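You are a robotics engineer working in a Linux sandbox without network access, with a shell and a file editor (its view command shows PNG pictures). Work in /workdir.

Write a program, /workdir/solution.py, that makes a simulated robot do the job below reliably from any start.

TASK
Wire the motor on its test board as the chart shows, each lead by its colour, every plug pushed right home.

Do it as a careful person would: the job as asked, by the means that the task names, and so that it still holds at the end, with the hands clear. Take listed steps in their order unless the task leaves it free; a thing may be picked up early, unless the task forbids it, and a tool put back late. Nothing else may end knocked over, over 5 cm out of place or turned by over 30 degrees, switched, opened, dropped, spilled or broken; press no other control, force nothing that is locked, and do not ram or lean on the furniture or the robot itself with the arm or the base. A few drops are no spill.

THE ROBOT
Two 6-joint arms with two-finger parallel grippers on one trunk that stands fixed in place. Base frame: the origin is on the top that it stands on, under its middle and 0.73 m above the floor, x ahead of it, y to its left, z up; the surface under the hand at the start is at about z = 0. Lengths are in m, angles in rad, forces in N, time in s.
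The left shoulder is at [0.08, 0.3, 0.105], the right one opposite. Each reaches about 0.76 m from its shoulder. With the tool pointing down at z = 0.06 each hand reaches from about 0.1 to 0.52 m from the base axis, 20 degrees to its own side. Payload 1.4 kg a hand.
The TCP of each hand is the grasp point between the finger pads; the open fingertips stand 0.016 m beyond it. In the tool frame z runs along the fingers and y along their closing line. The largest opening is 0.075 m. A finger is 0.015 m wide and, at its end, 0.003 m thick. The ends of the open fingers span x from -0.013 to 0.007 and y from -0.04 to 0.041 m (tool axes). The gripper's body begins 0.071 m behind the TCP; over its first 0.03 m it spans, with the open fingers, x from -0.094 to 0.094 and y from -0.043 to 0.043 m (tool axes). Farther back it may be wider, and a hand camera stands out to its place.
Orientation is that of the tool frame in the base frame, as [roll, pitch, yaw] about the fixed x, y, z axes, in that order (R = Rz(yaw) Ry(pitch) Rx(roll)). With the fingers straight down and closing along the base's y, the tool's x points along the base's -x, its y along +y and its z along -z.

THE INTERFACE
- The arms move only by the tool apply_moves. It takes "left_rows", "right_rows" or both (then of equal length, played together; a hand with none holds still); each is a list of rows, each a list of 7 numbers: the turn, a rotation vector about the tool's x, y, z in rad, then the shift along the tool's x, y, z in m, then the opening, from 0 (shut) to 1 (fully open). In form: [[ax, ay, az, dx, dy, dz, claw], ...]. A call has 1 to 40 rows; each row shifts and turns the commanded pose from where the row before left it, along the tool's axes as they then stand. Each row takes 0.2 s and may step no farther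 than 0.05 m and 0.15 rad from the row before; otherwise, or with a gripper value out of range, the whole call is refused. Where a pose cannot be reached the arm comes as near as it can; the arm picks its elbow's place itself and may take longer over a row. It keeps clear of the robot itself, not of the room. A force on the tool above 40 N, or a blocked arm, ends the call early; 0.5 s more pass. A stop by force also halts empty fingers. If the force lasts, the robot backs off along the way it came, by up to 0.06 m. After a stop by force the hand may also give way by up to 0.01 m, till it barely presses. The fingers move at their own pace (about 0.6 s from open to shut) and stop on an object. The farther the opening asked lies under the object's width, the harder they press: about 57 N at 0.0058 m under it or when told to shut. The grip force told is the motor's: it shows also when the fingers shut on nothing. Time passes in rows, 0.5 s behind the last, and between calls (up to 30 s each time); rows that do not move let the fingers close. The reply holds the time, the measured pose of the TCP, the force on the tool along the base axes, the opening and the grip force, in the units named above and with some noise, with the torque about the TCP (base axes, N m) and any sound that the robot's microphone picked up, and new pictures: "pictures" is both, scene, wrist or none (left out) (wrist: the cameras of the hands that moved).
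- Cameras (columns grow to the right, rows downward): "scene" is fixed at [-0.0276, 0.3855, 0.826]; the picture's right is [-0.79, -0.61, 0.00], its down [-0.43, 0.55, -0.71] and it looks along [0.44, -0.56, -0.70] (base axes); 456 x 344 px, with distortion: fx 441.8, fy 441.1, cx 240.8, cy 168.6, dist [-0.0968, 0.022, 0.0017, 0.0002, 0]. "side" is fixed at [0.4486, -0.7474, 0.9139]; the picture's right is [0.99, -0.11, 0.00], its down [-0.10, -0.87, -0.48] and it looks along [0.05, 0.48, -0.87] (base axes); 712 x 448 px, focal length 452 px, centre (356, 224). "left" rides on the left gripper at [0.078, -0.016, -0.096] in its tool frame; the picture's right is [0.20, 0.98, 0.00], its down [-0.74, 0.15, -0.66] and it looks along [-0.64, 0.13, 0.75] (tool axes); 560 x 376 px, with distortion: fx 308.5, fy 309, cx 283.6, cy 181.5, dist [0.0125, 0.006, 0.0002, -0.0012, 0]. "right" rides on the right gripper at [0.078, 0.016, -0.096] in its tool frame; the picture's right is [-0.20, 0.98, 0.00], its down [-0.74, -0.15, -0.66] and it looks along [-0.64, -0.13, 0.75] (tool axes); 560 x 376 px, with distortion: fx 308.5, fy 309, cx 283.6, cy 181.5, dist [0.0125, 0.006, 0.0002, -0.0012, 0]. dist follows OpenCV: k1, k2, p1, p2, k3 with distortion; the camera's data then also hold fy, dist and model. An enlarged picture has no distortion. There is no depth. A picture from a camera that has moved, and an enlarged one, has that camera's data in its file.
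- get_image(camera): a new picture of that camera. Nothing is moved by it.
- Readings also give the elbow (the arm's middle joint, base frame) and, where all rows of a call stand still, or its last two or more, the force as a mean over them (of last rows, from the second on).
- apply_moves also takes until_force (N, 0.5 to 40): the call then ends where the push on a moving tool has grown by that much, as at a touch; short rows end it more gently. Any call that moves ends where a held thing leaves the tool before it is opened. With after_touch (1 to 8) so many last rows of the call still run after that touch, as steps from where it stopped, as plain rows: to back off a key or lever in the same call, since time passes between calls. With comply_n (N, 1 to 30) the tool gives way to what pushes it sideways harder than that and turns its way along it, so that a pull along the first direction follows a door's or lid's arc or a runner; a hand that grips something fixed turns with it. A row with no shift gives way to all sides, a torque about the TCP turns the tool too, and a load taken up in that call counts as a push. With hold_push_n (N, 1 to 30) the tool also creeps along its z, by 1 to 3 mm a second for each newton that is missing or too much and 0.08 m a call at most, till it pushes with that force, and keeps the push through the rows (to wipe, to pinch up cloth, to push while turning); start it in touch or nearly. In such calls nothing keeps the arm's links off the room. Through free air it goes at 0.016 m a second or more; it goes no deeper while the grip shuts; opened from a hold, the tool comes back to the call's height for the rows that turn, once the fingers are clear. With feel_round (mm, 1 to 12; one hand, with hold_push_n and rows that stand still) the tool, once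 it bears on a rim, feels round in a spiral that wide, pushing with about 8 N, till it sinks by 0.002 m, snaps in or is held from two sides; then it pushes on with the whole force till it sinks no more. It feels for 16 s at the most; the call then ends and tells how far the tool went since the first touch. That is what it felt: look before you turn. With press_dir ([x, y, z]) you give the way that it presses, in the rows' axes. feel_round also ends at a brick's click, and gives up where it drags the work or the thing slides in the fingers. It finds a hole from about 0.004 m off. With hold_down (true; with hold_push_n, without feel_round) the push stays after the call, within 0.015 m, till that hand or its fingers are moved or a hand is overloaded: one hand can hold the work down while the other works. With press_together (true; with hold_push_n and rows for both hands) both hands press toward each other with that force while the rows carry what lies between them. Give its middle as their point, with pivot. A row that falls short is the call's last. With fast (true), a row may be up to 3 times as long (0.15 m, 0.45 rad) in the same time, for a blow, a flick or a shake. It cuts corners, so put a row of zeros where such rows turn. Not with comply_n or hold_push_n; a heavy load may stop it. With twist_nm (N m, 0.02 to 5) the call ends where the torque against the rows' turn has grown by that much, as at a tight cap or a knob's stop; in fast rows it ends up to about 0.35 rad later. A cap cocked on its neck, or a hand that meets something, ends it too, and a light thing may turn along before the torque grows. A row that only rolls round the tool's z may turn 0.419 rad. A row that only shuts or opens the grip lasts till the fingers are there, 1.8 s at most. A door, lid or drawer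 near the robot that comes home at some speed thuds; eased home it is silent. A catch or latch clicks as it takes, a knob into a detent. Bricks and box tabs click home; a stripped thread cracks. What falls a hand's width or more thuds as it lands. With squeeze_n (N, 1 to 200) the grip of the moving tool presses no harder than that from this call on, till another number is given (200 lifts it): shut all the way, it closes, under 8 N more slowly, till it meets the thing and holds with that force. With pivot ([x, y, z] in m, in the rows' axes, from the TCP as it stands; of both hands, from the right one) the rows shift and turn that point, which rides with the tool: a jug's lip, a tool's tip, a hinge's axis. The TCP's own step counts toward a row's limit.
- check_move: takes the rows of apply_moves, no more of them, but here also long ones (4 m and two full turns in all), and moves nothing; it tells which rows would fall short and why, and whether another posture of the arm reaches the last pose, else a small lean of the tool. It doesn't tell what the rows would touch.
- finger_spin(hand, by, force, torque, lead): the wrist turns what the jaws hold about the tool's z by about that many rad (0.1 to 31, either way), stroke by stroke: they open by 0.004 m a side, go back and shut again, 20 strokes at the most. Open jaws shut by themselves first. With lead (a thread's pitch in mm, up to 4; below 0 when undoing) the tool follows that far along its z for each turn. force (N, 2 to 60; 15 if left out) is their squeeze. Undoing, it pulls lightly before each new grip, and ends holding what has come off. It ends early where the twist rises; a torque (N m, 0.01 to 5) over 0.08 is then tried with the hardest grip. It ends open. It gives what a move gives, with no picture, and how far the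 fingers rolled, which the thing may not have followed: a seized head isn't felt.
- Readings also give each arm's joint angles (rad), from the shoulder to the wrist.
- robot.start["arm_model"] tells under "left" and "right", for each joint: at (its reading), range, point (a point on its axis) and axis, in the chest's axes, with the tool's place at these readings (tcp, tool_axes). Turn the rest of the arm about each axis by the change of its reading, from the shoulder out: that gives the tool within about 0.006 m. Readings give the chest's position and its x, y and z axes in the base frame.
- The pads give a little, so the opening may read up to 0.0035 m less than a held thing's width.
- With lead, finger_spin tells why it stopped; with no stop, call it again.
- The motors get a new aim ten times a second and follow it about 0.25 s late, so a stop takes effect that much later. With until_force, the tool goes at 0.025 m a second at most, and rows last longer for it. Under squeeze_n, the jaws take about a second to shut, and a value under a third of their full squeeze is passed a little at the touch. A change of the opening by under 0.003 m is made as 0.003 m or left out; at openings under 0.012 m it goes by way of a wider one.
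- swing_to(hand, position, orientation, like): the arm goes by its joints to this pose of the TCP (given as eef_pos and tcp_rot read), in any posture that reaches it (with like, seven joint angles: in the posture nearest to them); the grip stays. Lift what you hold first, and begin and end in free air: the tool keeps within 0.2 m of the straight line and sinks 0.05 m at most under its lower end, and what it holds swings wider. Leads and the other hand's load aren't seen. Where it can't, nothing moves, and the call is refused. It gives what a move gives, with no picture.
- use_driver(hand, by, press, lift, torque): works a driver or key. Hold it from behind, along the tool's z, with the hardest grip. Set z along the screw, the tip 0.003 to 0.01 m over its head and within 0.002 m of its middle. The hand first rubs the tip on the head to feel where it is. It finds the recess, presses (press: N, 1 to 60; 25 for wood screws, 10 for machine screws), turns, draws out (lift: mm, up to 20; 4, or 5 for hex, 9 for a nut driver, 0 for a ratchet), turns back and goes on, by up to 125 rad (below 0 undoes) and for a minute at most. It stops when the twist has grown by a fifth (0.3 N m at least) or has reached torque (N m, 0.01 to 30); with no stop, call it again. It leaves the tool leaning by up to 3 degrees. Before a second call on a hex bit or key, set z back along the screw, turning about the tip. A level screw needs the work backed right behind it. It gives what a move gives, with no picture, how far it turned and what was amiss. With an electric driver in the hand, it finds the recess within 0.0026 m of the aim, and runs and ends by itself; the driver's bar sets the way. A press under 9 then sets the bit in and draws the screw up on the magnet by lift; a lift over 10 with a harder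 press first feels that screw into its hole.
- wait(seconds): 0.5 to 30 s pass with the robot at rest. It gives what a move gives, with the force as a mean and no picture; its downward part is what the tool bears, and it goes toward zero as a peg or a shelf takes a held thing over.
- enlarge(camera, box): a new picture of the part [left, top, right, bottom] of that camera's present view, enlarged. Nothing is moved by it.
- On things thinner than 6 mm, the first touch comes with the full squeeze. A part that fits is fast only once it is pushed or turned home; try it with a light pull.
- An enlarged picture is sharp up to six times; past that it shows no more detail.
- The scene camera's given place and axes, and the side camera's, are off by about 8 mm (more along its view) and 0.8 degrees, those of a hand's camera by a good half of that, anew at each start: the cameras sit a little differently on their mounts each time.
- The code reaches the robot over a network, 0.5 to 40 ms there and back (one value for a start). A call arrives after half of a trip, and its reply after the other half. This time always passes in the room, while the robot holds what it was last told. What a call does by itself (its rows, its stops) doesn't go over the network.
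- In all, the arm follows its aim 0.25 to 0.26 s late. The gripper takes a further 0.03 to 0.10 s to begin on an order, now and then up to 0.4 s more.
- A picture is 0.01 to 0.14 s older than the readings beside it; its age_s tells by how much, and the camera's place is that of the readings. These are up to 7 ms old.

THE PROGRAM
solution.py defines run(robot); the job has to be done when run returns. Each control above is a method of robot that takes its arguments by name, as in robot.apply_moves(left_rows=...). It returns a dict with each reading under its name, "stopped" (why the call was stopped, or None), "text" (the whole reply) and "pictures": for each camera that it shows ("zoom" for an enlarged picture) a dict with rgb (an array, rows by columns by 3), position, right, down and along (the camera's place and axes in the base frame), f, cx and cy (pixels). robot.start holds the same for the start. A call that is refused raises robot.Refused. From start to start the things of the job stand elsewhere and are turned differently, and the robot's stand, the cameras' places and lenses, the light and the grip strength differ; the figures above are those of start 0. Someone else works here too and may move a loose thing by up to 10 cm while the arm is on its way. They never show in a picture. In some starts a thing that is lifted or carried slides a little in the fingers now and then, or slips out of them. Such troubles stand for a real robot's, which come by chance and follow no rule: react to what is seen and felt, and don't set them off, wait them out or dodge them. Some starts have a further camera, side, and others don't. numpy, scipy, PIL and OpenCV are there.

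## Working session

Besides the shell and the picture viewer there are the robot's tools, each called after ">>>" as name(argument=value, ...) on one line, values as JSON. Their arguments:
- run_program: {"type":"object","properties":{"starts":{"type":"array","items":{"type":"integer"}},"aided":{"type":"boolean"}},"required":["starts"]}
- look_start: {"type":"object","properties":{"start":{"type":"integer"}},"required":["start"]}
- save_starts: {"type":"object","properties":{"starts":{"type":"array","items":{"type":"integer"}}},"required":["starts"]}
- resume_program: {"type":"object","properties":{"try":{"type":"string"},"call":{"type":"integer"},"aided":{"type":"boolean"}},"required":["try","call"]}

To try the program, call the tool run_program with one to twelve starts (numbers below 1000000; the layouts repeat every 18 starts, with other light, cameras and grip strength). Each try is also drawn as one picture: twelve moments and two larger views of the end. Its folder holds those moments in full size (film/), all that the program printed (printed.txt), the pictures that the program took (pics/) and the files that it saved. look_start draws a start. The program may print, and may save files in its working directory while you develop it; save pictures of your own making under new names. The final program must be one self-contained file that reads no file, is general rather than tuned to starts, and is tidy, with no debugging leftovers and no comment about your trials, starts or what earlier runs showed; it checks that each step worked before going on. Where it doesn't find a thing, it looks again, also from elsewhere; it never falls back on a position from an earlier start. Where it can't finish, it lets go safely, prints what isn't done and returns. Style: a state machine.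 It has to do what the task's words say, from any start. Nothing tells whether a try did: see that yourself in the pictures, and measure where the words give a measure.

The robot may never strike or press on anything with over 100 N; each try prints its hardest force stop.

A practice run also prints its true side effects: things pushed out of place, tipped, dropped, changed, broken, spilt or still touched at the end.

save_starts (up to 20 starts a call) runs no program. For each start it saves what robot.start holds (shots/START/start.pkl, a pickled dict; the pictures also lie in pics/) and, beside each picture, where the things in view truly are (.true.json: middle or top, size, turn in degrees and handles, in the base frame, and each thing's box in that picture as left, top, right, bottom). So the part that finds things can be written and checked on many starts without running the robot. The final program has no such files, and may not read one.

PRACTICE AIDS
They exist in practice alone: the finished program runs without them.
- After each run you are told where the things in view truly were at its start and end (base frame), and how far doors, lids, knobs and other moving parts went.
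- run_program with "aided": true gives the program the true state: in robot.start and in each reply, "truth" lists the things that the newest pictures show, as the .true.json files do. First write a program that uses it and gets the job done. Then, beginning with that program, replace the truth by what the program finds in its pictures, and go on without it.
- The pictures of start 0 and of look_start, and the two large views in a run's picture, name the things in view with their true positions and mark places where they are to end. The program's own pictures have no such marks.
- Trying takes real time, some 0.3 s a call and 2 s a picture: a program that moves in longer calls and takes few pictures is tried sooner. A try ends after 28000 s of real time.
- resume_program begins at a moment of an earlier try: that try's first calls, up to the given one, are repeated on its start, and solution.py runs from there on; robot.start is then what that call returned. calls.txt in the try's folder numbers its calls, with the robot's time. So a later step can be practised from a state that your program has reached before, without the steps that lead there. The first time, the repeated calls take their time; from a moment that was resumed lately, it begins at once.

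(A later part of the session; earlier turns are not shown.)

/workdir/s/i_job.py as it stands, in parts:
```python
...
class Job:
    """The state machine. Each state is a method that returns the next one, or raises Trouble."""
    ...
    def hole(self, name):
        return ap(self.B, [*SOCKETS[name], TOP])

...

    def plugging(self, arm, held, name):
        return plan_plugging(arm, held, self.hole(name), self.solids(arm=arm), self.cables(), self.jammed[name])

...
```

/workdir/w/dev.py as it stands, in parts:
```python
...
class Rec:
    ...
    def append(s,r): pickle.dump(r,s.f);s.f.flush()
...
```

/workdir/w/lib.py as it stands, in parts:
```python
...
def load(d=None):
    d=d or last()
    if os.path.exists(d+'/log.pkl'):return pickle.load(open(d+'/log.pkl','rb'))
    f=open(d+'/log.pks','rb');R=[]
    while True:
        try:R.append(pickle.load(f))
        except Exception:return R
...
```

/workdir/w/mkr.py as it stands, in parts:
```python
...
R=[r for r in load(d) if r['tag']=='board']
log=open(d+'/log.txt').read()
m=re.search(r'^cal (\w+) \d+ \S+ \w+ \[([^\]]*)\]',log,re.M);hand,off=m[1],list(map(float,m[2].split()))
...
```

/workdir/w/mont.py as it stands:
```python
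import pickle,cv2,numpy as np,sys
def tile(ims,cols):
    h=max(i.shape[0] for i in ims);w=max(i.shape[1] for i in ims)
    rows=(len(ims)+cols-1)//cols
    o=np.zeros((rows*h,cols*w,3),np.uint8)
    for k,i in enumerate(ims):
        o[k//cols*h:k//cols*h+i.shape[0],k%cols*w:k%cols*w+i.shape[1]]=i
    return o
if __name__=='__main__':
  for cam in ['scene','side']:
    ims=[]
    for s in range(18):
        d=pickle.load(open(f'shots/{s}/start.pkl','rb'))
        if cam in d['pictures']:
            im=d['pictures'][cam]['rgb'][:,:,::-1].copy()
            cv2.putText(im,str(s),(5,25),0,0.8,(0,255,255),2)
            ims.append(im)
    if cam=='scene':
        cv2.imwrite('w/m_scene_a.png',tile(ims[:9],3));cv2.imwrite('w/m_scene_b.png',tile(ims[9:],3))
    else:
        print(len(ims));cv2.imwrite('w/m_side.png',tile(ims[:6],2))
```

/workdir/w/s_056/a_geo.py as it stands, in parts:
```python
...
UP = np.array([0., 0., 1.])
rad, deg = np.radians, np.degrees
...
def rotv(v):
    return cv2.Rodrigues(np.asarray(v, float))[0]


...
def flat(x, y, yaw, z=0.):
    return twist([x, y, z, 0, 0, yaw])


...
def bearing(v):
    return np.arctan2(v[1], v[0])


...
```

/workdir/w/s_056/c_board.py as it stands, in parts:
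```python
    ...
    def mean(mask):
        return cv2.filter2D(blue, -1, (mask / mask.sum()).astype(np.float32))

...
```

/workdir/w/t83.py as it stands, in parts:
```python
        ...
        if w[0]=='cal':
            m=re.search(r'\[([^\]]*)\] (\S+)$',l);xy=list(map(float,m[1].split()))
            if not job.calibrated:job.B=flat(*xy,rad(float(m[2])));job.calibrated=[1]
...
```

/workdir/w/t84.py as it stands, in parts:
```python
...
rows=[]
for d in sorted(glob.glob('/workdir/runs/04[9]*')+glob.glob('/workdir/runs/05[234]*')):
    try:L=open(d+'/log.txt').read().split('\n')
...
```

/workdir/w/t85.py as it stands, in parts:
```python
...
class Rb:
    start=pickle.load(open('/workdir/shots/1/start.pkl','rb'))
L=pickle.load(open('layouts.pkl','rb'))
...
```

View /workdir/w/a.png

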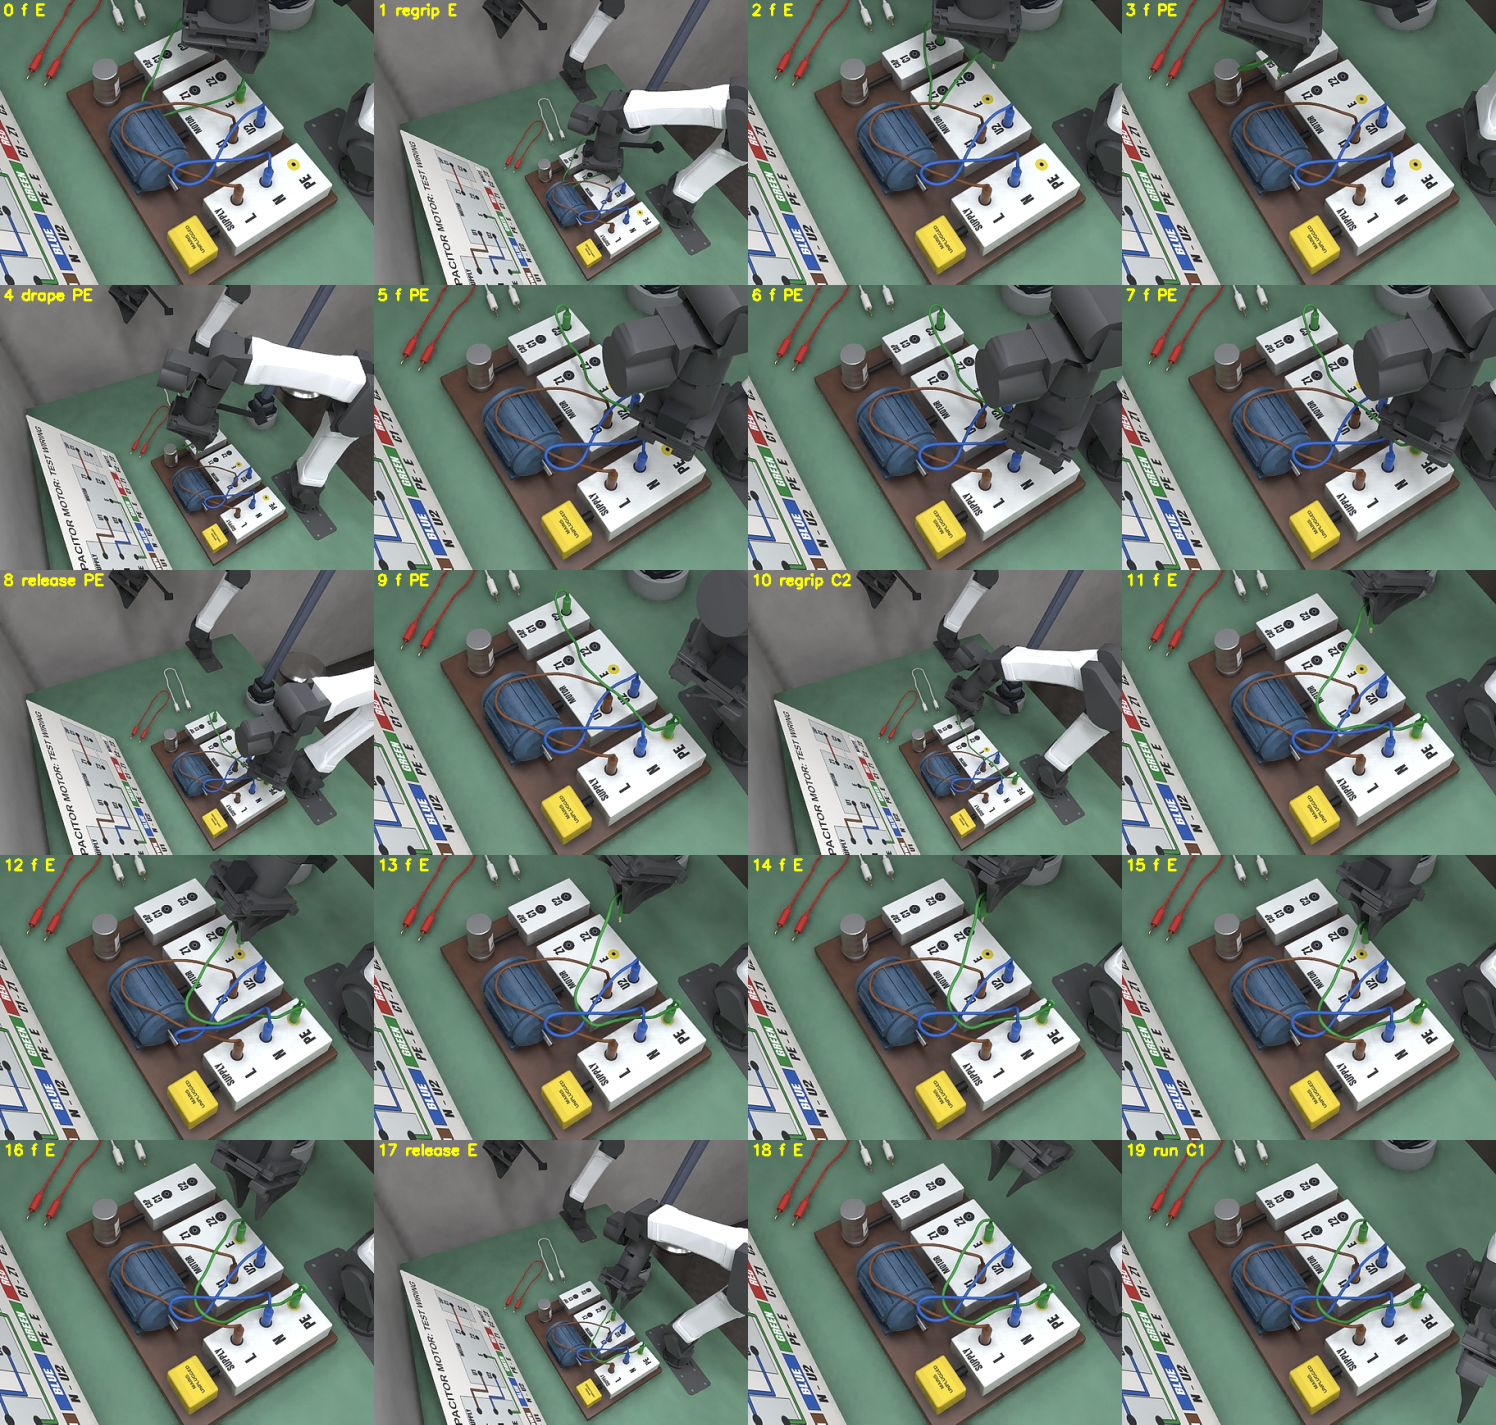

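```bash
cd /workdir/w; cat > t89.py <<'E'
from lib import *
import re
class Rb:
    start=pickle.load(open('/workdir/shots/1/start.pkl','rb'))
rows=[]
job=Job(Rb)
for d in sorted(glob.glob('/workdir/runs/04[9]*')+glob.glob('/workdir/runs/05[2346]*')):
    try:L=open(d+'/log.txt').read().split('\n')
    except Exception:continue
    s=int(d.split('start')[1]);turn=None;cal=0
    for l in L:
        w=l.replace('[',' ').replace(']',' ').split()
        if not w:continue
        if 'call' in w and not l.startswith(' '):st,name=w[0],w[-3];ast=0
        if w[0]=='cal' and not cal:
            m=re.search(r'\[([^\]]*)\] (\S+)$',l);job.B=flat(*map(float,m[1].split()),rad(float(m[2])));cal=1
        if w[0]=='plugging' and w[3]!='None':hand,turn=w[1],float(w[3])
        if w[0]=='held':ang,yaw,ahead=float(w[4]),float(w[5]),np.hypot(float(w[1])+3,float(w[3])-10)
        if w[0]=='ASTRAY':ast=1
        if w[0]=='entry':ent=np.array(w[-6:],float)
        if w[0]=='press' and l.startswith(' ') and turn is not None and not ast:
            arm=job.arms[hand=='right'];hole=job.hole(name);side=bearing(arm.base-hole)+rad(turn);end=np.array(w[-6:],float)
            f=[x for x in w[1:] if '*' in x];R=rotv(-UP*side)
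            rows.append((s,turn,ang,yaw,ahead,np.linalg.norm((hole-arm.base)[:2]),*(R@ent[:3]),*(R@ent[3:])[:2],*(R@end[:3]),*(R@end[3:])[:2],float(f[0].split(':')[0]) if f else 30))
X=np.array(rows);pickle.dump(X,open('press.pkl','wb'))
names='s turn ang yaw ahead r ex ey ez erx ery fx fy fz frx fry F'.split()
np.set_printoptions(precision=1,linewidth=200)
print(names)
for lo,hi in((9,14),(16,18),(20,26),(30,30)):
    m=(X[:,-1]>=lo)&(X[:,-1]<=hi);print(lo,hi,m.sum(),X[m].mean(0)[1:],'\n     sd',X[m].std(0)[1:])
print(X[X[:,-1]==30]*np.r_[1,1,1,1,1,100,[1]*11])
E
python3 t89.py
```

```text
['s', 'turn', 'ang', 'yaw', 'ahead', 'r', 'ex', 'ey', 'ez', 'erx', 'ery', 'fx', 'fy', 'fz', 'frx', 'fry', 'F']
9 14 256 [17.1 31.7 -0.1 38.   0.3 -1.4  0.  10.4  0.2  0.8 -3.5  0.5 20.6  0.5  1.7 13.8] 
     sd [27.6  6.8  0.3  3.1  0.1  1.   1.3  1.9  0.5  0.4  1.6  2.2  1.7  1.1  0.6  0.6]
16 18 114 [19.1 30.8 -0.1 38.1  0.2 -1.2  0.2 10.1  0.3  0.7 -3.1  1.2 20.7  0.8  1.5 17. ] 
     sd [43.5  9.3  0.3  3.3  0.1  1.1  1.3  1.7  0.8  0.4  2.   2.7  2.1  1.6  0.8  0.7]
20 26 36 [26.1 34.8 -0.1 38.2  0.2 -1.3  0.6  9.8  0.5  0.6 -3.6  2.8 22.4  1.5  1.3 21.8] 
     sd [43.6  5.1  0.5  3.1  0.   1.2  1.5  1.8  0.8  0.5  2.8  4.3  1.5  2.1  0.9  2.3]
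30 30 28 [26.1 30.4  0.  37.   0.2 -1.3  0.5  9.8  0.5  0.7 -3.4  1.6 18.3  0.9  1.2 30. ] 
     sd [42.9 10.7  0.5  4.4  0.1  2.3  1.8  2.   1.   0.8  4.9  4.2  4.4  2.3  1.5  0. ]
[[ 23.  -20.   29.6  -0.3  37.1  28.   -2.3   1.8   9.7  -0.3   1.9  -8.2  -0.5  18.5  -0.8   3.6  30. ]
 [ 26.   30.   49.4  -0.   32.   37.4   0.   -1.2   7.8  -0.3   0.3   0.3  -2.5  16.9  -0.6  -1.5  30. ]
 [ 26.   50.   35.    0.1  35.5  37.4  -0.5  -2.4   7.2  -0.2   0.1   9.4  -4.8  34.   -0.4  -1.2  30. ]
 [ 26.   20.   33.8   1.8  28.3  37.4 -10.7   3.6  16.7   0.7   2.5 -18.4   0.6  29.2  -1.2   2.5  30. ]
 [ 31.   30.   33.    0.1  41.4  29.7  -0.3  -0.6  10.7   1.    0.8  -5.3   3.4  24.6   2.9   2.8  30. ]
 [ 46.   50.   32.   -0.6  45.2  23.   -2.1  -1.2  10.5   0.4   1.2  -7.7   0.1  17.9   0.7   2.7  30. ]
 [ 53.   40.   37.1   0.5  35.1  19.8  -1.8   1.7   7.7   1.    0.2  -2.6   7.7  12.2   2.3   0.4  30. ]
 [ 47.  -50.   33.3   0.2  36.8  17.1  -1.8  -0.7  10.   -1.8   0.7  -3.7  -3.   14.5  -3.3   1.3  30. ]
 [ 54.   30.   30.2  -0.9  40.   27.6  -1.9   0.2   9.6   0.7   1.4  -6.9   3.8  17.9   1.6   2.9  30. ]
 [ 65.   30.   35.9  -0.1  37.3  21.6  -1.5   0.2   9.5  -0.    1.3  -4.7   3.8  15.8   1.    2.   30. ]
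 [100.   50.   -3.4   0.2  30.2  11.2  -0.6   1.5   8.8   0.6   1.1  -3.3   3.6  18.6   1.3   2.2  30. ]
 [100.   20.   30.3   0.2  38.3  29.9  -0.9  -1.5  10.9   0.3   1.   -8.3  -2.2  21.4   0.1   2.4  30. ]
 [107.   60.   31.5  -0.   32.8  16.3   1.5   4.6   9.9   1.4  -0.3   1.6   7.6  16.    3.4   0.   30. ]
 [107.   70.   39.6   0.3  41.7  19.8   0.1   2.7   9.7   0.8   0.2   1.6   7.7  15.6   2.1  -0.3  30. ]
 [ 19.   40.   36.6   0.1  38.8  20.3  -2.5  -0.8  11.5   0.6   0.4  -5.6   3.1  19.1   3.1  -0.4  30. ]
 [ 38.   60.   33.   -0.8  33.7  24.6  -0.7   1.1   6.7   0.9   0.2  -1.9   5.   18.2   4.4   1.1  30. ]
 [ 40.  -70.   28.4  -0.4  39.5  14.5  -0.1   0.1   6.7  -0.8  -0.3  -1.7  -2.7  17.7  -3.4  -0.   30. ]
 [ 40.   60.   28.4   0.1  39.3  14.5   0.    1.8  11.4   1.6  -0.7  -0.8   4.5  16.6   2.5  -0.2  30. ]
 [ 44.   30.   37.3   0.2  31.   21.   -4.9  -2.8  10.4   0.1   2.7 -12.3  -4.8  18.    0.1   4.5  30. ]
 [ 83.  -60.    4.1   0.3  28.5  12.7  -0.3  -1.4   7.5  -1.4   1.1  -2.4  -2.6  12.6  -2.7   2.2  30. ]
 [101.  -60.    6.9  -0.   32.8  12.8  -0.4  -0.   10.7  -0.8   0.9  -1.2  -2.1  17.9  -2.3   2.1  30. ]
 [118.   60.   31.4  -0.2  40.3  15.5  -2.9  -0.2  11.1   1.4   0.6  -4.6   0.5  18.    2.3   0.7  30. ]
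 [118.   80.   31.7  -0.5  40.2  15.5  -1.3   0.3  11.    1.3  -0.3  -1.7   1.6  16.2   2.2  -0.3  30. ]
 [118.   60.   32.6  -0.3  40.3  15.5  -1.6   0.1   6.5   0.7   0.4  -3.9   0.7  18.3   2.    1.1  30. ]
 [125.   50.   31.8  -0.3  41.9  16.4   1.9   3.7  11.    2.3  -0.3   1.1   7.7  15.6   4.    0.4  30. ]
 [125.   50.   34.5   0.   41.7  19.8   0.9   3.4  10.8   1.6  -0.1   0.5   9.9  16.4   3.8  -0.1  30. ]
 [ 56.   60.   27.1  -0.1  40.3  24.7  -0.9   0.6  11.1   1.6   0.5  -1.6   4.2  18.6   3.5   1.2  30. ]
 [ 60.  -40.   40.3   0.4  37.1  19.3   0.5  -0.2   9.5  -0.6   0.7  -2.8  -5.1  17.3  -2.7   1.8  30. ]]
```

```bash
cd /workdir && ls s w | head -150 && cat w/mk.sh && cat w/o.py && wc -l s/*
```

```text
s:
a_geo.py
b_view.py
c_board.py
d_room.py
e_arm.py
f_calib.py
g_plugs.py
h_plans.py
i_job.py

w:
a.png
b.png
b2.py
ba.py
base.py
c.py
c1.py
c2.py
cal0.pkl
cal1.pkl
dev.py
e.py
e1.py
e2.py
e3.py
e4.py
ed.py
ed2.py
ex.py
ex2.py
f.py
g.py
g2.py
g_old.py
guard.pkl
h_old.py
heldPE.pkl
i_old.py
k1.py
k2.py
k3.py
k4.py
kin.py
l.sh
last.sh
lay.py
layouts.pkl
lib.py
m_scene_a.png
m_scene_b.png
m_side.png
mk.sh
mk2.sh
mkr.py
model.py
mont.py
o.py
o0.pkl
o1.pkl
o1.txt
o2.py
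o2.txt
odd.py
p2.pkl
p3.pkl
press.pkl
probe.py
probe2.py
res.pkl
rp.py
s_039
s_040
s_042
s_043
s_044
s_049
s_053
s_054
s_056
s_ctx5
sol_039.py
sol_042.py
sol_043.py
sol_054.py
t.py
t1.py
t10.py
t11.py
t12.py
t13.py
t14.py
t15.py
t16.py
t17.py
t18.py
t19.py
t2.py
t20.py
t21.py
t22.py
t23.py
t24.py
t25.py
t26.py
t27.py
t28.py
t29.py
t3.py
t30.py
t31.py
t32.py
t33.py
t34.py
t35.py
t36.py
t37.py
t38.py
t39.py
t4.py
t40.py
t41.py
t5.py
t50.py
t51.py
t52.py
t53.py
t54.py
t55.py
t56.py
t57.py
t6.py
t60.py
t60.txt
t61.py
t62.py
t62.txt
t62_old.txt
t62b.txt
t63.py
t64.py
t65.py
t66.py
t67.py
t68.py
t69.py
t7.py
t70.py
t71.py
#!/bin/bash
cd /workdir; cat s/*.py w/dev.py "$@" > solution.py
STOP=25;LIMIT=2600
   113 s/a_geo.py
    75 s/b_view.py
   144 s/c_board.py
    55 s/d_room.py
   329 s/e_arm.py
   102 s/f_calib.py
   240 s/g_plugs.py
   185 s/h_plans.py
   854 s/i_job.py
  2097 total
```

```bash
cd /workdir && cat s/a_geo.py s/b_view.py s/c_board.py s/d_room.py
```

```text
from contextlib import suppress
from functools import partial
from itertools import islice, product

import numpy as np
import cv2
from scipy import ndimage as ndi
from scipy.optimize import least_squares
from scipy.spatial.transform import Rotation as Rot

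UP = np.array([0., 0., 1.])
rad, deg = np.radians, np.degrees


# ---------------------------------------------------------------- geometry
def rotv(v):
    return cv2.Rodrigues(np.asarray(v, float))[0]


def logr(R):
    return Rot.from_matrix(R).as_rotvec()


def frame(R=np.eye(3), p=(0, 0, 0)):
    T = np.eye(4)
    T[:3, :3], T[:3, 3] = R, p
    return T


def twist(x):
    return frame(rotv(x[3:6]), x[:3])


def flat(x, y, yaw, z=0.):
    return twist([x, y, z, 0, 0, yaw])


def inv(T):
    return frame(T[:3, :3].T, -T[:3, :3].T @ T[:3, 3])


def ap(T, P):
    return np.asarray(P) @ T[:3, :3].T + T[:3, 3]


def shifted(T, d):
    return frame(T[:3, :3], T[:3, 3] + d)


def unit(v):
    return np.asarray(v, float) / np.linalg.norm(v, axis=-1, keepdims=True)


def heading(a):
    return np.array([np.cos(a), np.sin(a), 0.])


def bearing(v):
    return np.arctan2(v[1], v[0])


def wrap(a):
    return (a + np.pi) % (2 * np.pi) - np.pi


def ramp(x, a, b):
    return np.clip((x - a) / (b - a), 0, 1)


def attitude(side, tilt):
    """Tool axes with the camera toward the bearing `side`, leant by `tilt` so that the camera sinks."""
    return rotv(UP * (side + np.pi)) @ rotv([0, -tilt, 0]) @ np.diag([-1., 1., -1.])


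# -------------------------------------------------------------- kinematics
SHOULDER, UPPER, FORE, WRIST = (.02, .105), .264, (.245, .06), .074
FLANGE = frame([[0, 0, 1], [0, 1, 0], [-1, 0, 0]], (.1663, 0, -.044))
LINKS = np.array([(0, 0, 0), (SHOULDER[0], 0, SHOULDER[1]), (0, 0, UPPER), (FORE[0], 0, FORE[1]), (WRIST, 0, 0), (0, 0, 0)])
AXES = np.eye(3)[[2, 1, 1, 1, 2, 0]]
Q_LOW = np.array([-2.58, -1.535, -1.535, -1.535, -1.535, -2.059])
Q_HIGH = np.array([2.58, 2.059, 1.483, 1.535, 1.535, 2.059])
ELBOW_STRAIGHT = -.9
STIFFNESS = np.array([80., 80., 80., 15., 10., 10.])


def chain(base, q):
    """Tool pose, joint places and joint axes at the joint angles q."""
    R, p, places, axes = np.eye(3), np.array(base, float), [], []
    for link, axis, angle in zip(LINKS, AXES, q):
        p = p + R @ link
        places.append(p)
        axes.append(R @ axis)
        R = R @ rotv(axis * angle)
    return frame(R, p) @ FLANGE, np.array(places), np.array(axes)


def solve(base, T):
    """Joint angles for a tool pose, and the room left to the nearest limit (below 0: out of reach)."""
    x, z = T[:3, 0], T[:3, 2]
    w = T[:3, 3] - base - FLANGE[0, 3] * z + FLANGE[2, 3] * x
    yaw = bearing(w)
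    out, left = heading(yaw), heading(yaw + np.pi / 2)
    side, pitch = np.arcsin(np.clip(z @ left, -1, 1)), np.arctan2(-z[2], z @ out)
    r = w @ out - WRIST * np.cos(pitch) - SHOULDER[0]
    h = w[2] + WRIST * np.sin(pitch) - SHOULDER[1]
    fore, span = np.hypot(*FORE), np.hypot(r, h)
    bend = np.arccos(np.clip((span ** 2 - UPPER ** 2 - fore ** 2) / (2 * UPPER * fore), -1, 1))
    shoulder = np.arctan2(r, h) - np.arctan2(fore * np.sin(bend), UPPER + fore * np.cos(bend))
    elbow = bend - np.arctan2(*FORE)
    normal = out * np.sin(pitch) + UP * np.cos(pitch)
    roll = np.arctan2(x @ np.cross(normal, z), -x @ normal)
    q = np.array([yaw, shoulder, elbow, wrap(pitch - shoulder - elbow), side, roll])
    return q, min((q - Q_LOW).min(), (Q_HIGH - q).min(), 10 * (UPPER + fore - span))


# ---------------------------------------------------------------- pictures
class View:
    """One picture with its lens data and the camera's pose T (x right, y down, z along the view)."""

    def __init__(self, picture):
        self.rgb = self.whole = np.asarray(picture['rgb']).astype(np.float32)
        self.size = np.array(self.rgb.shape[1::-1])
        self.f = np.array([picture['f'], picture.get('fy', picture['f'])])
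        self.centre = np.array([picture['cx'], picture['cy']])
        self.dist = np.array(picture.get('dist', np.zeros(5)), float)
        axes = np.c_[picture['right'], picture['down'], picture['along']]
        self.T = frame(Rot.from_matrix(axes).as_matrix(), picture['position'])

    def project(self, P):
        """Pixels of points that are given in the camera's axes; far outside for those not ahead of it."""
        n = P[..., :2] / np.maximum(P[..., 2:], 1e-3)
        x, y = np.moveaxis(np.clip(n, -1.5, 1.5), -1, 0)
        r, (k1, k2, p1, p2, k3) = x * x + y * y, self.dist
        g = 1 + r * (k1 + r * (k2 + r * k3))
        bent = np.stack([x * g + 2 * p1 * x * y + p2 * (r + 2 * x * x), y * g + p1 * (r + 2 * y * y) + 2 * p2 * x * y], -1)
        return np.where(P[..., 2:] > .01, self.centre + self.f * bent, -1e3)

    def pixels(self, P):
        return self.project(ap(inv(self.T), P))

    def rays(self, uv):
        lens = np.array([[self.f[0], 0, self.centre[0]], [0, self.f[1], self.centre[1]], [0, 0, 1]])
        flat_points = cv2.undistortPoints(np.reshape(uv, (-1, 1, 2)).astype(float), lens, self.dist)[:, 0]
        return unit(np.c_[flat_points, np.ones(len(flat_points))]) @ self.T[:3, :3].T

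    def hide(self, groups):
        """Blank what lies behind groups of balls (place in the camera's axes and radius)."""
        mask = np.zeros(self.rgb.shape[:2], np.uint8)
        for balls in groups:
            rim = balls[:, None, :3] + balls[:, None, 3:] * np.array([heading(a) for a in np.arange(8) * np.pi / 4])
            cv2.fillConvexPoly(mask, cv2.convexHull(self.project(rim[rim[..., 2] > .01]).astype(np.int32)), 1)
        self.rgb = np.where(mask[..., None] > 0, np.float32(np.nan), self.whole)

    def holds(self, uv, margin=0):
        return ((uv >= margin) & (uv <= self.size - 1 - margin)).all(-1)

    def sample(self, uv, image=None):
        """Colours at a two-dimensional array of pixels; NaN outside the picture."""
        uv = uv.astype(np.float32)
        return cv2.remap(self.rgb if image is None else image, uv[..., 0], uv[..., 1], cv2.INTER_LINEAR,
                         borderMode=cv2.BORDER_CONSTANT, borderValue=(np.nan,) * 4)


def grid(x0, x1, y0, y1, step, z):
    X, Y = np.meshgrid(np.arange(x0, x1, step), np.arange(y0, y1, step))
    return np.stack([X, Y, np.full_like(X, z)], -1)


# hue and its width in degrees, and the range over which the colour's strength comes to count
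TINTS = dict(red=(-3, 14, .35, .6), brown=(-38, 16, .12, .24), blue=(128, 16, .3, .5), green=(-138, 16, .52, .76),
             gold=(-70, 22, .08, .18), yellow=(-85, 18, .6, 1.), wood=(-25, 22, .2, .35))


def likeness(rgb, colour):
    """How much each pixel looks like a colour, from 0 to 1."""
    rgb = np.nan_to_num(rgb)
    c, bright = np.log(rgb + 4), rgb.max(-1)
    a, b = c[..., 0] - c[..., 1] - .02, c[..., 2] - c[..., 1] + .06
    strength = np.hypot(a, b)
    if colour == 'white':
        return ramp(strength, .2, .1) * ramp(bright, 55, 85)
    hue, width, faint, full = TINTS[colour]
    like = ramp(np.abs(wrap(np.arctan2(b, a) - rad(hue))), rad(1.7 * width), rad(width)) * ramp(strength, faint, full)
    if colour == 'brown':
        like *= ramp(strength, 1.1, .9)
    if colour == 'gold':
        like *= ramp(strength, .9, .7) * ramp(bright, 45, 90)
    return like.astype(np.float32)


# --------------------------------------------------------------- the board
# Its own axes: x from the supply block to the capacitor's block, y from the sockets to the motor.
TOP, DISC = .05, .008
SOCKETS = dict(L=(-.1090, .0097), N=(-.1090, -.0354), PE=(-.1090, -.0805), U1=(-.0377, -.0354), U2=(-.0377, -.0805),
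               E=(.0069, -.0805), Z1=(.0516, -.0354), Z2=(.0516, -.0805), C1=(.1258, -.0354), C2=(.1258, -.0805))
BLOCKS = [(-.1561, -.0863, -.1054, .0449), (-.0608, .0742, -.1054, .0047), (.0977, .1544, -.1054, .0047)]
PLATE, MAINS = (-.165, .165, -.115, .115), (-.146, -.097, .062, .102)
HOLES = np.array([(x, y, TOP) for x, y in SOCKETS.values()])


def inside(P, box, margin=0.):
    return (P[..., 0] > box[0] - margin) & (P[..., 0] < box[1] + margin) & (P[..., 1] > box[2] - margin) & (P[..., 1] < box[3] + margin)


def search_board(view, step=.004):
    """The board's rough pose from its white blocks, yellow box and dark plate, and how well they match."""
    G = grid(-.15, .95, -.8, .8, step, TOP)
    top = view.sample(view.pixels(G), cv2.GaussianBlur(view.rgb, (0, 0), .7))
    bright = np.nan_to_num(top).min(-1)
    maps = [(likeness(top, 'white') * ramp(bright, 70, 130)).astype(np.float32), likeness(top, 'yellow'), likeness(top, 'wood')]
    T = grid(-.22, .2201, -.22, .2201, step, 0)
    best = (0, None)
    for yaw in rad(np.arange(0, 360, 4)):
        P = T @ rotv(UP * yaw)
        blocks = sum(inside(P, b) for b in BLOCKS) > 0
        rim = ~blocks & (sum(inside(P, b, .03) for b in BLOCKS) > 0)
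        box, plate = inside(P, MAINS), inside(P, PLATE) & ~blocks
        masks = blocks / blocks.sum() - rim / rim.sum(), .4 * box / box.sum(), .6 * plate / plate.sum() - .6 * blocks / blocks.sum()
        score = sum(cv2.filter2D(m, -1, k.astype(np.float32), borderType=cv2.BORDER_CONSTANT) for m, k in zip(maps, masks))
        i = np.unravel_index(score.argmax(), score.shape)
        if score[i] > best[0]:
            best = (score[i], flat(*G[i][:2], yaw))
    return best


def find_discs(view, CB, step=.0015):
    """Socket discs (dark in blue on a white block) near the board as expected, in the board's plane."""
    G = grid(-.24, .24, -.2, .12, step, TOP)
    top = view.sample(view.project(ap(CB, G)))
    blue = np.nan_to_num(top[..., 2])
    K = grid(-.012, .0121, -.012, .0121, step, 0)
    r, angle = np.hypot(K[..., 0], K[..., 1]), np.arctan2(K[..., 1], K[..., 0])

    def mean(mask):
        return cv2.filter2D(blue, -1, (mask / mask.sum()).astype(np.float32))

    sectors = [np.cos(angle - k * np.pi / 3) > .86 for k in range(6)]
    within = np.max([mean((r > .003) & (r < .0062) & s) for s in sectors], 0)
    around = np.sort([mean((r > .0095) & (r < .012) & s) for s in sectors], 0)[1]
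    score = cv2.GaussianBlur((around - within) / (around + within + 20), (0, 0), 1.)
    peaks = (score == ndi.maximum_filter(score, 11)) & (score > .14)
    order = np.argsort(-score[peaks])[:16]
    return G[peaks][order], cv2.blur(likeness(top, 'yellow'), (7, 7))[peaks][order] > .3


def match_discs(view, CB, slack):
    """Correct the board's pose before the camera by the discs seen; `slack` is how far off it may be."""
    found, yellow = find_discs(view, CB)
    seen, holes = found[:, :2] @ [1, 1j], HOLES[:, :2] @ [1, 1j]
    alike = np.array([name in ('PE', 'E') for name in SOCKETS])[:, None] == yellow
    pairs, best = np.argwhere(alike), (2.2, None)
    for n, (a, i) in enumerate(pairs):
        for b, j in pairs[n + 1:]:
            if a == b or i == j or abs(seen[i] - holes[a]) > 1.5 * slack:
                continue
            turn = (seen[j] - seen[i]) / (holes[b] - holes[a])
            if abs(turn - 1) > 4 * slack:
                continue
            miss = np.where(alike, np.abs((seen[i] + turn * (holes - holes[a]))[:, None] - seen), 1)
            score = np.clip(1 - (miss.min(1) / .012) ** 2, 0, 1).sum() - .5 * (abs(seen[i] - holes[a]) / slack) ** 2
            if score > best[0]:
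                best = (score, miss)
    if best[1] is None:
        return None
    used = best[1].min(1) < .012
    rays = unit(ap(CB, found[best[1].argmin(1)[used]]))

    def misses(x):
        P = ap(twist(x) @ CB, HOLES[used])
        return np.r_[np.cross(rays, P).ravel() / .001, x / (slack * np.array([.4, .4, .4, 1.6, 1.6, 1.6]))]

    return twist(least_squares(misses, np.zeros(6), loss='soft_l1', x_scale=.01).x) @ CB


def board_edges():
    """Points on the rims of discs and blocks, their normals toward the white side, and their socket or -1."""
    rows = []
    for k, hole in enumerate(HOLES):
        rows += [(hole + DISC * heading(a), heading(a), k) for a in np.arange(20) * np.pi / 10]
    for x0, x1, y0, y1 in BLOCKS:
        corners = np.array([(x0, y0, TOP), (x1, y0, TOP), (x1, y1, TOP), (x0, y1, TOP)]) - .0009 * UP
        for p, q in zip(corners, np.roll(corners, -1, 0)):
            count = int(np.linalg.norm(q - p) / .008)
            rows += [(p + (q - p) * (i + .5) / count, np.cross(UP, unit(q - p)), -1) for i in range(count)]
    return [np.array(column) for column in zip(*rows)]


EDGE, EDGE_NORMAL, EDGE_SOCKET = board_edges()


def steepest(profiles, places, width):
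    """Where each profile rises most steeply, and its values on both sides of that place."""
    step, count = places[1] - places[0], len(places)
    w = max(1, int(round(width / step)))
    slope = ndi.gaussian_filter1d(profiles, .6 * w, axis=1, order=1)
    i, n = slope[:, w + 1:-w - 1].argmax(1) + w + 1, np.arange(len(profiles))
    a, b, c = slope[n, i - 1], slope[n, i], slope[n, i + 1]
    where = places[i] + step * np.clip(.5 * (a - c) / np.minimum(a - 2 * b + c, -1e-6), -1, 1)
    return where, profiles[n, np.maximum(i - 2 * w, 0)], profiles[n, np.minimum(i + 2 * w, count - 1)]


def trace_edges(view, CB, reach):
    """How far each rim point lies off along its normal in the picture, and whether it is seen."""
    places = np.linspace(-reach - .0012, reach + .0012, 41)
    blue = view.sample(view.project(ap(CB, EDGE[:, None] + EDGE_NORMAL[:, None] * places[:, None])))[..., 2]
    seen = np.isfinite(blue).all(1)
    off, dark, light = steepest(np.nan_to_num(blue), places, .0008)
    contrast = (light - dark) / (light + dark + 10)
    seen &= contrast > np.where(EDGE_SOCKET >= 0, .2, .08)
    if seen.any():
        seen &= light > .5 * np.percentile(light[seen], 70)
    return off, seen


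def fit_edges(view, CB, spread, reaches=(.004, .003, .002, .0015)):
    """Refine the board's pose before the camera; returns it, its covariance, and how much of each disc's rim agrees."""
    prior, firm = CB, np.diag(1 / (spread * np.array([1, 1, 1, 4, 4, 4])) ** 2)
    for reach in reaches:
        off, seen = trace_edges(view, CB, reach)
        rays = ap(CB, EDGE + EDGE_NORMAL * off[:, None])[seen]
        for _ in range(5):
            P = ap(CB, EDGE[seen])
            planes = unit(np.cross(rays, np.cross(UP, EDGE_NORMAL[seen]) @ CB[:3, :3].T))
            miss, J = (P * planes).sum(1), np.c_[planes, np.cross(P, planes)]
            noise = np.maximum(.6 * P[:, 2] / view.f[0], .0002)
            weight = np.where(EDGE_SOCKET[seen] >= 0, 1, .3) / noise ** 2 / (1 + (miss / (noise * reach / .001)) ** 2) ** 2
            moved = CB @ inv(prior)
            pull = firm @ np.r_[moved[:3, 3], logr(moved[:3, :3])]
            covariance = np.linalg.inv(J.T @ (J * weight[:, None]) + firm)
            CB = twist(-covariance @ (J.T @ (weight * miss) + pull)) @ CB
    agreeing = EDGE_SOCKET[seen][np.abs(miss) < 1.5 * noise]
    return CB, covariance, np.bincount(agreeing[agreeing >= 0], minlength=len(HOLES)) / 20


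# ---------------------------------------------------------------- the room
CHART_SIZE, CHART_LEAN = (.42, .3), rad(30)
CHART_FACE = twist([0, 0, .005, np.pi / 2 - CHART_LEAN, 0, 0])
FINGER = np.array([(.002, .002, .012, .004), (-.004, .004, -.002, .008), (-.003, .008, -.022, .011), (-.024, .006, -.025, .008),
                   (-.008, .014, -.05, .015), (-.034, .008, -.035, .009), (-.045, .01, -.045, .012), (-.075, .012, -.06, .015)])
PALM = np.array([(x, y, -.088, .02) for x in (-.075, -.045, -.01) for y in (-.025, .025)] +
                [(-.044, 0, -.125, .035), (-.044, 0, -.17, .035), (.035, 0, -.125, .012), (.06, 0, -.11, .014)])


def solid(T, box, top, bottom=0., rounding=0.):
    """An upright box in the frame T, with its sides swollen by `rounding`."""
    low, high = np.array([box[0], box[2], bottom]), np.array([box[1], box[3], top])
    return np.r_[inv(T @ frame(p=(low + high) / 2))[:3].ravel(), (high - low) / 2, rounding]


def post(T, at, radius, top):
    return solid(T, (at[0], at[0], at[1], at[1]), top, rounding=radius)


def cube(at, half):
    return solid(frame(p=at), (-half, half, -half, half), half, -half)


def board_solids(B):
    return [solid(B, PLATE, .018), solid(B, MAINS, .047), solid(B, (-.048, .06, .03, .11), .097), solid(B, (-.072, -.04, .065, .075), .062),
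            post(B, (.125, .067), .017, .087)] + [solid(B, block, TOP) for block in BLOCKS]


def chart_solids(C):
    half = CHART_SIZE[0] / 2
    return [solid(C @ CHART_FACE, (-half, half, 0, CHART_SIZE[1]), 0, -.01), solid(C, (-half, half, 0, .195), .008),
            solid(C, (-half + .03, half - .03, .08, .195), .14)]


def distances(solids, P):
    """From each point to the nearest solid."""
    M = solids[:, :12].reshape(-1, 3, 4)
    d = np.maximum(np.abs(M[:, :, :3] @ P.T + M[:, :, 3:]) - solids[:, 12:15, None], 0)
    return np.hypot(np.maximum(np.hypot(d[:, 0], d[:, 1]) - solids[:, 15:], 0), d[:, 2]).min(0, initial=np.inf)


def cast(eye, rays, solids):
    """Where rays that point downward meet the solids or the table."""
    P = eye + 0 * rays
    for _ in range(50):
        P = P + rays * np.minimum(distances(solids, P), P[:, 2] / -rays[:, 2])[:, None]
    return P


def fingers(gap):
    """Balls (place and radius) that stand for the two fingers, tip first."""
    one = FINGER + [0, gap / 2, 0, 0]
    return np.stack([one, one * [1, -1, 1, 1]], 1).reshape(-1, 4)
```

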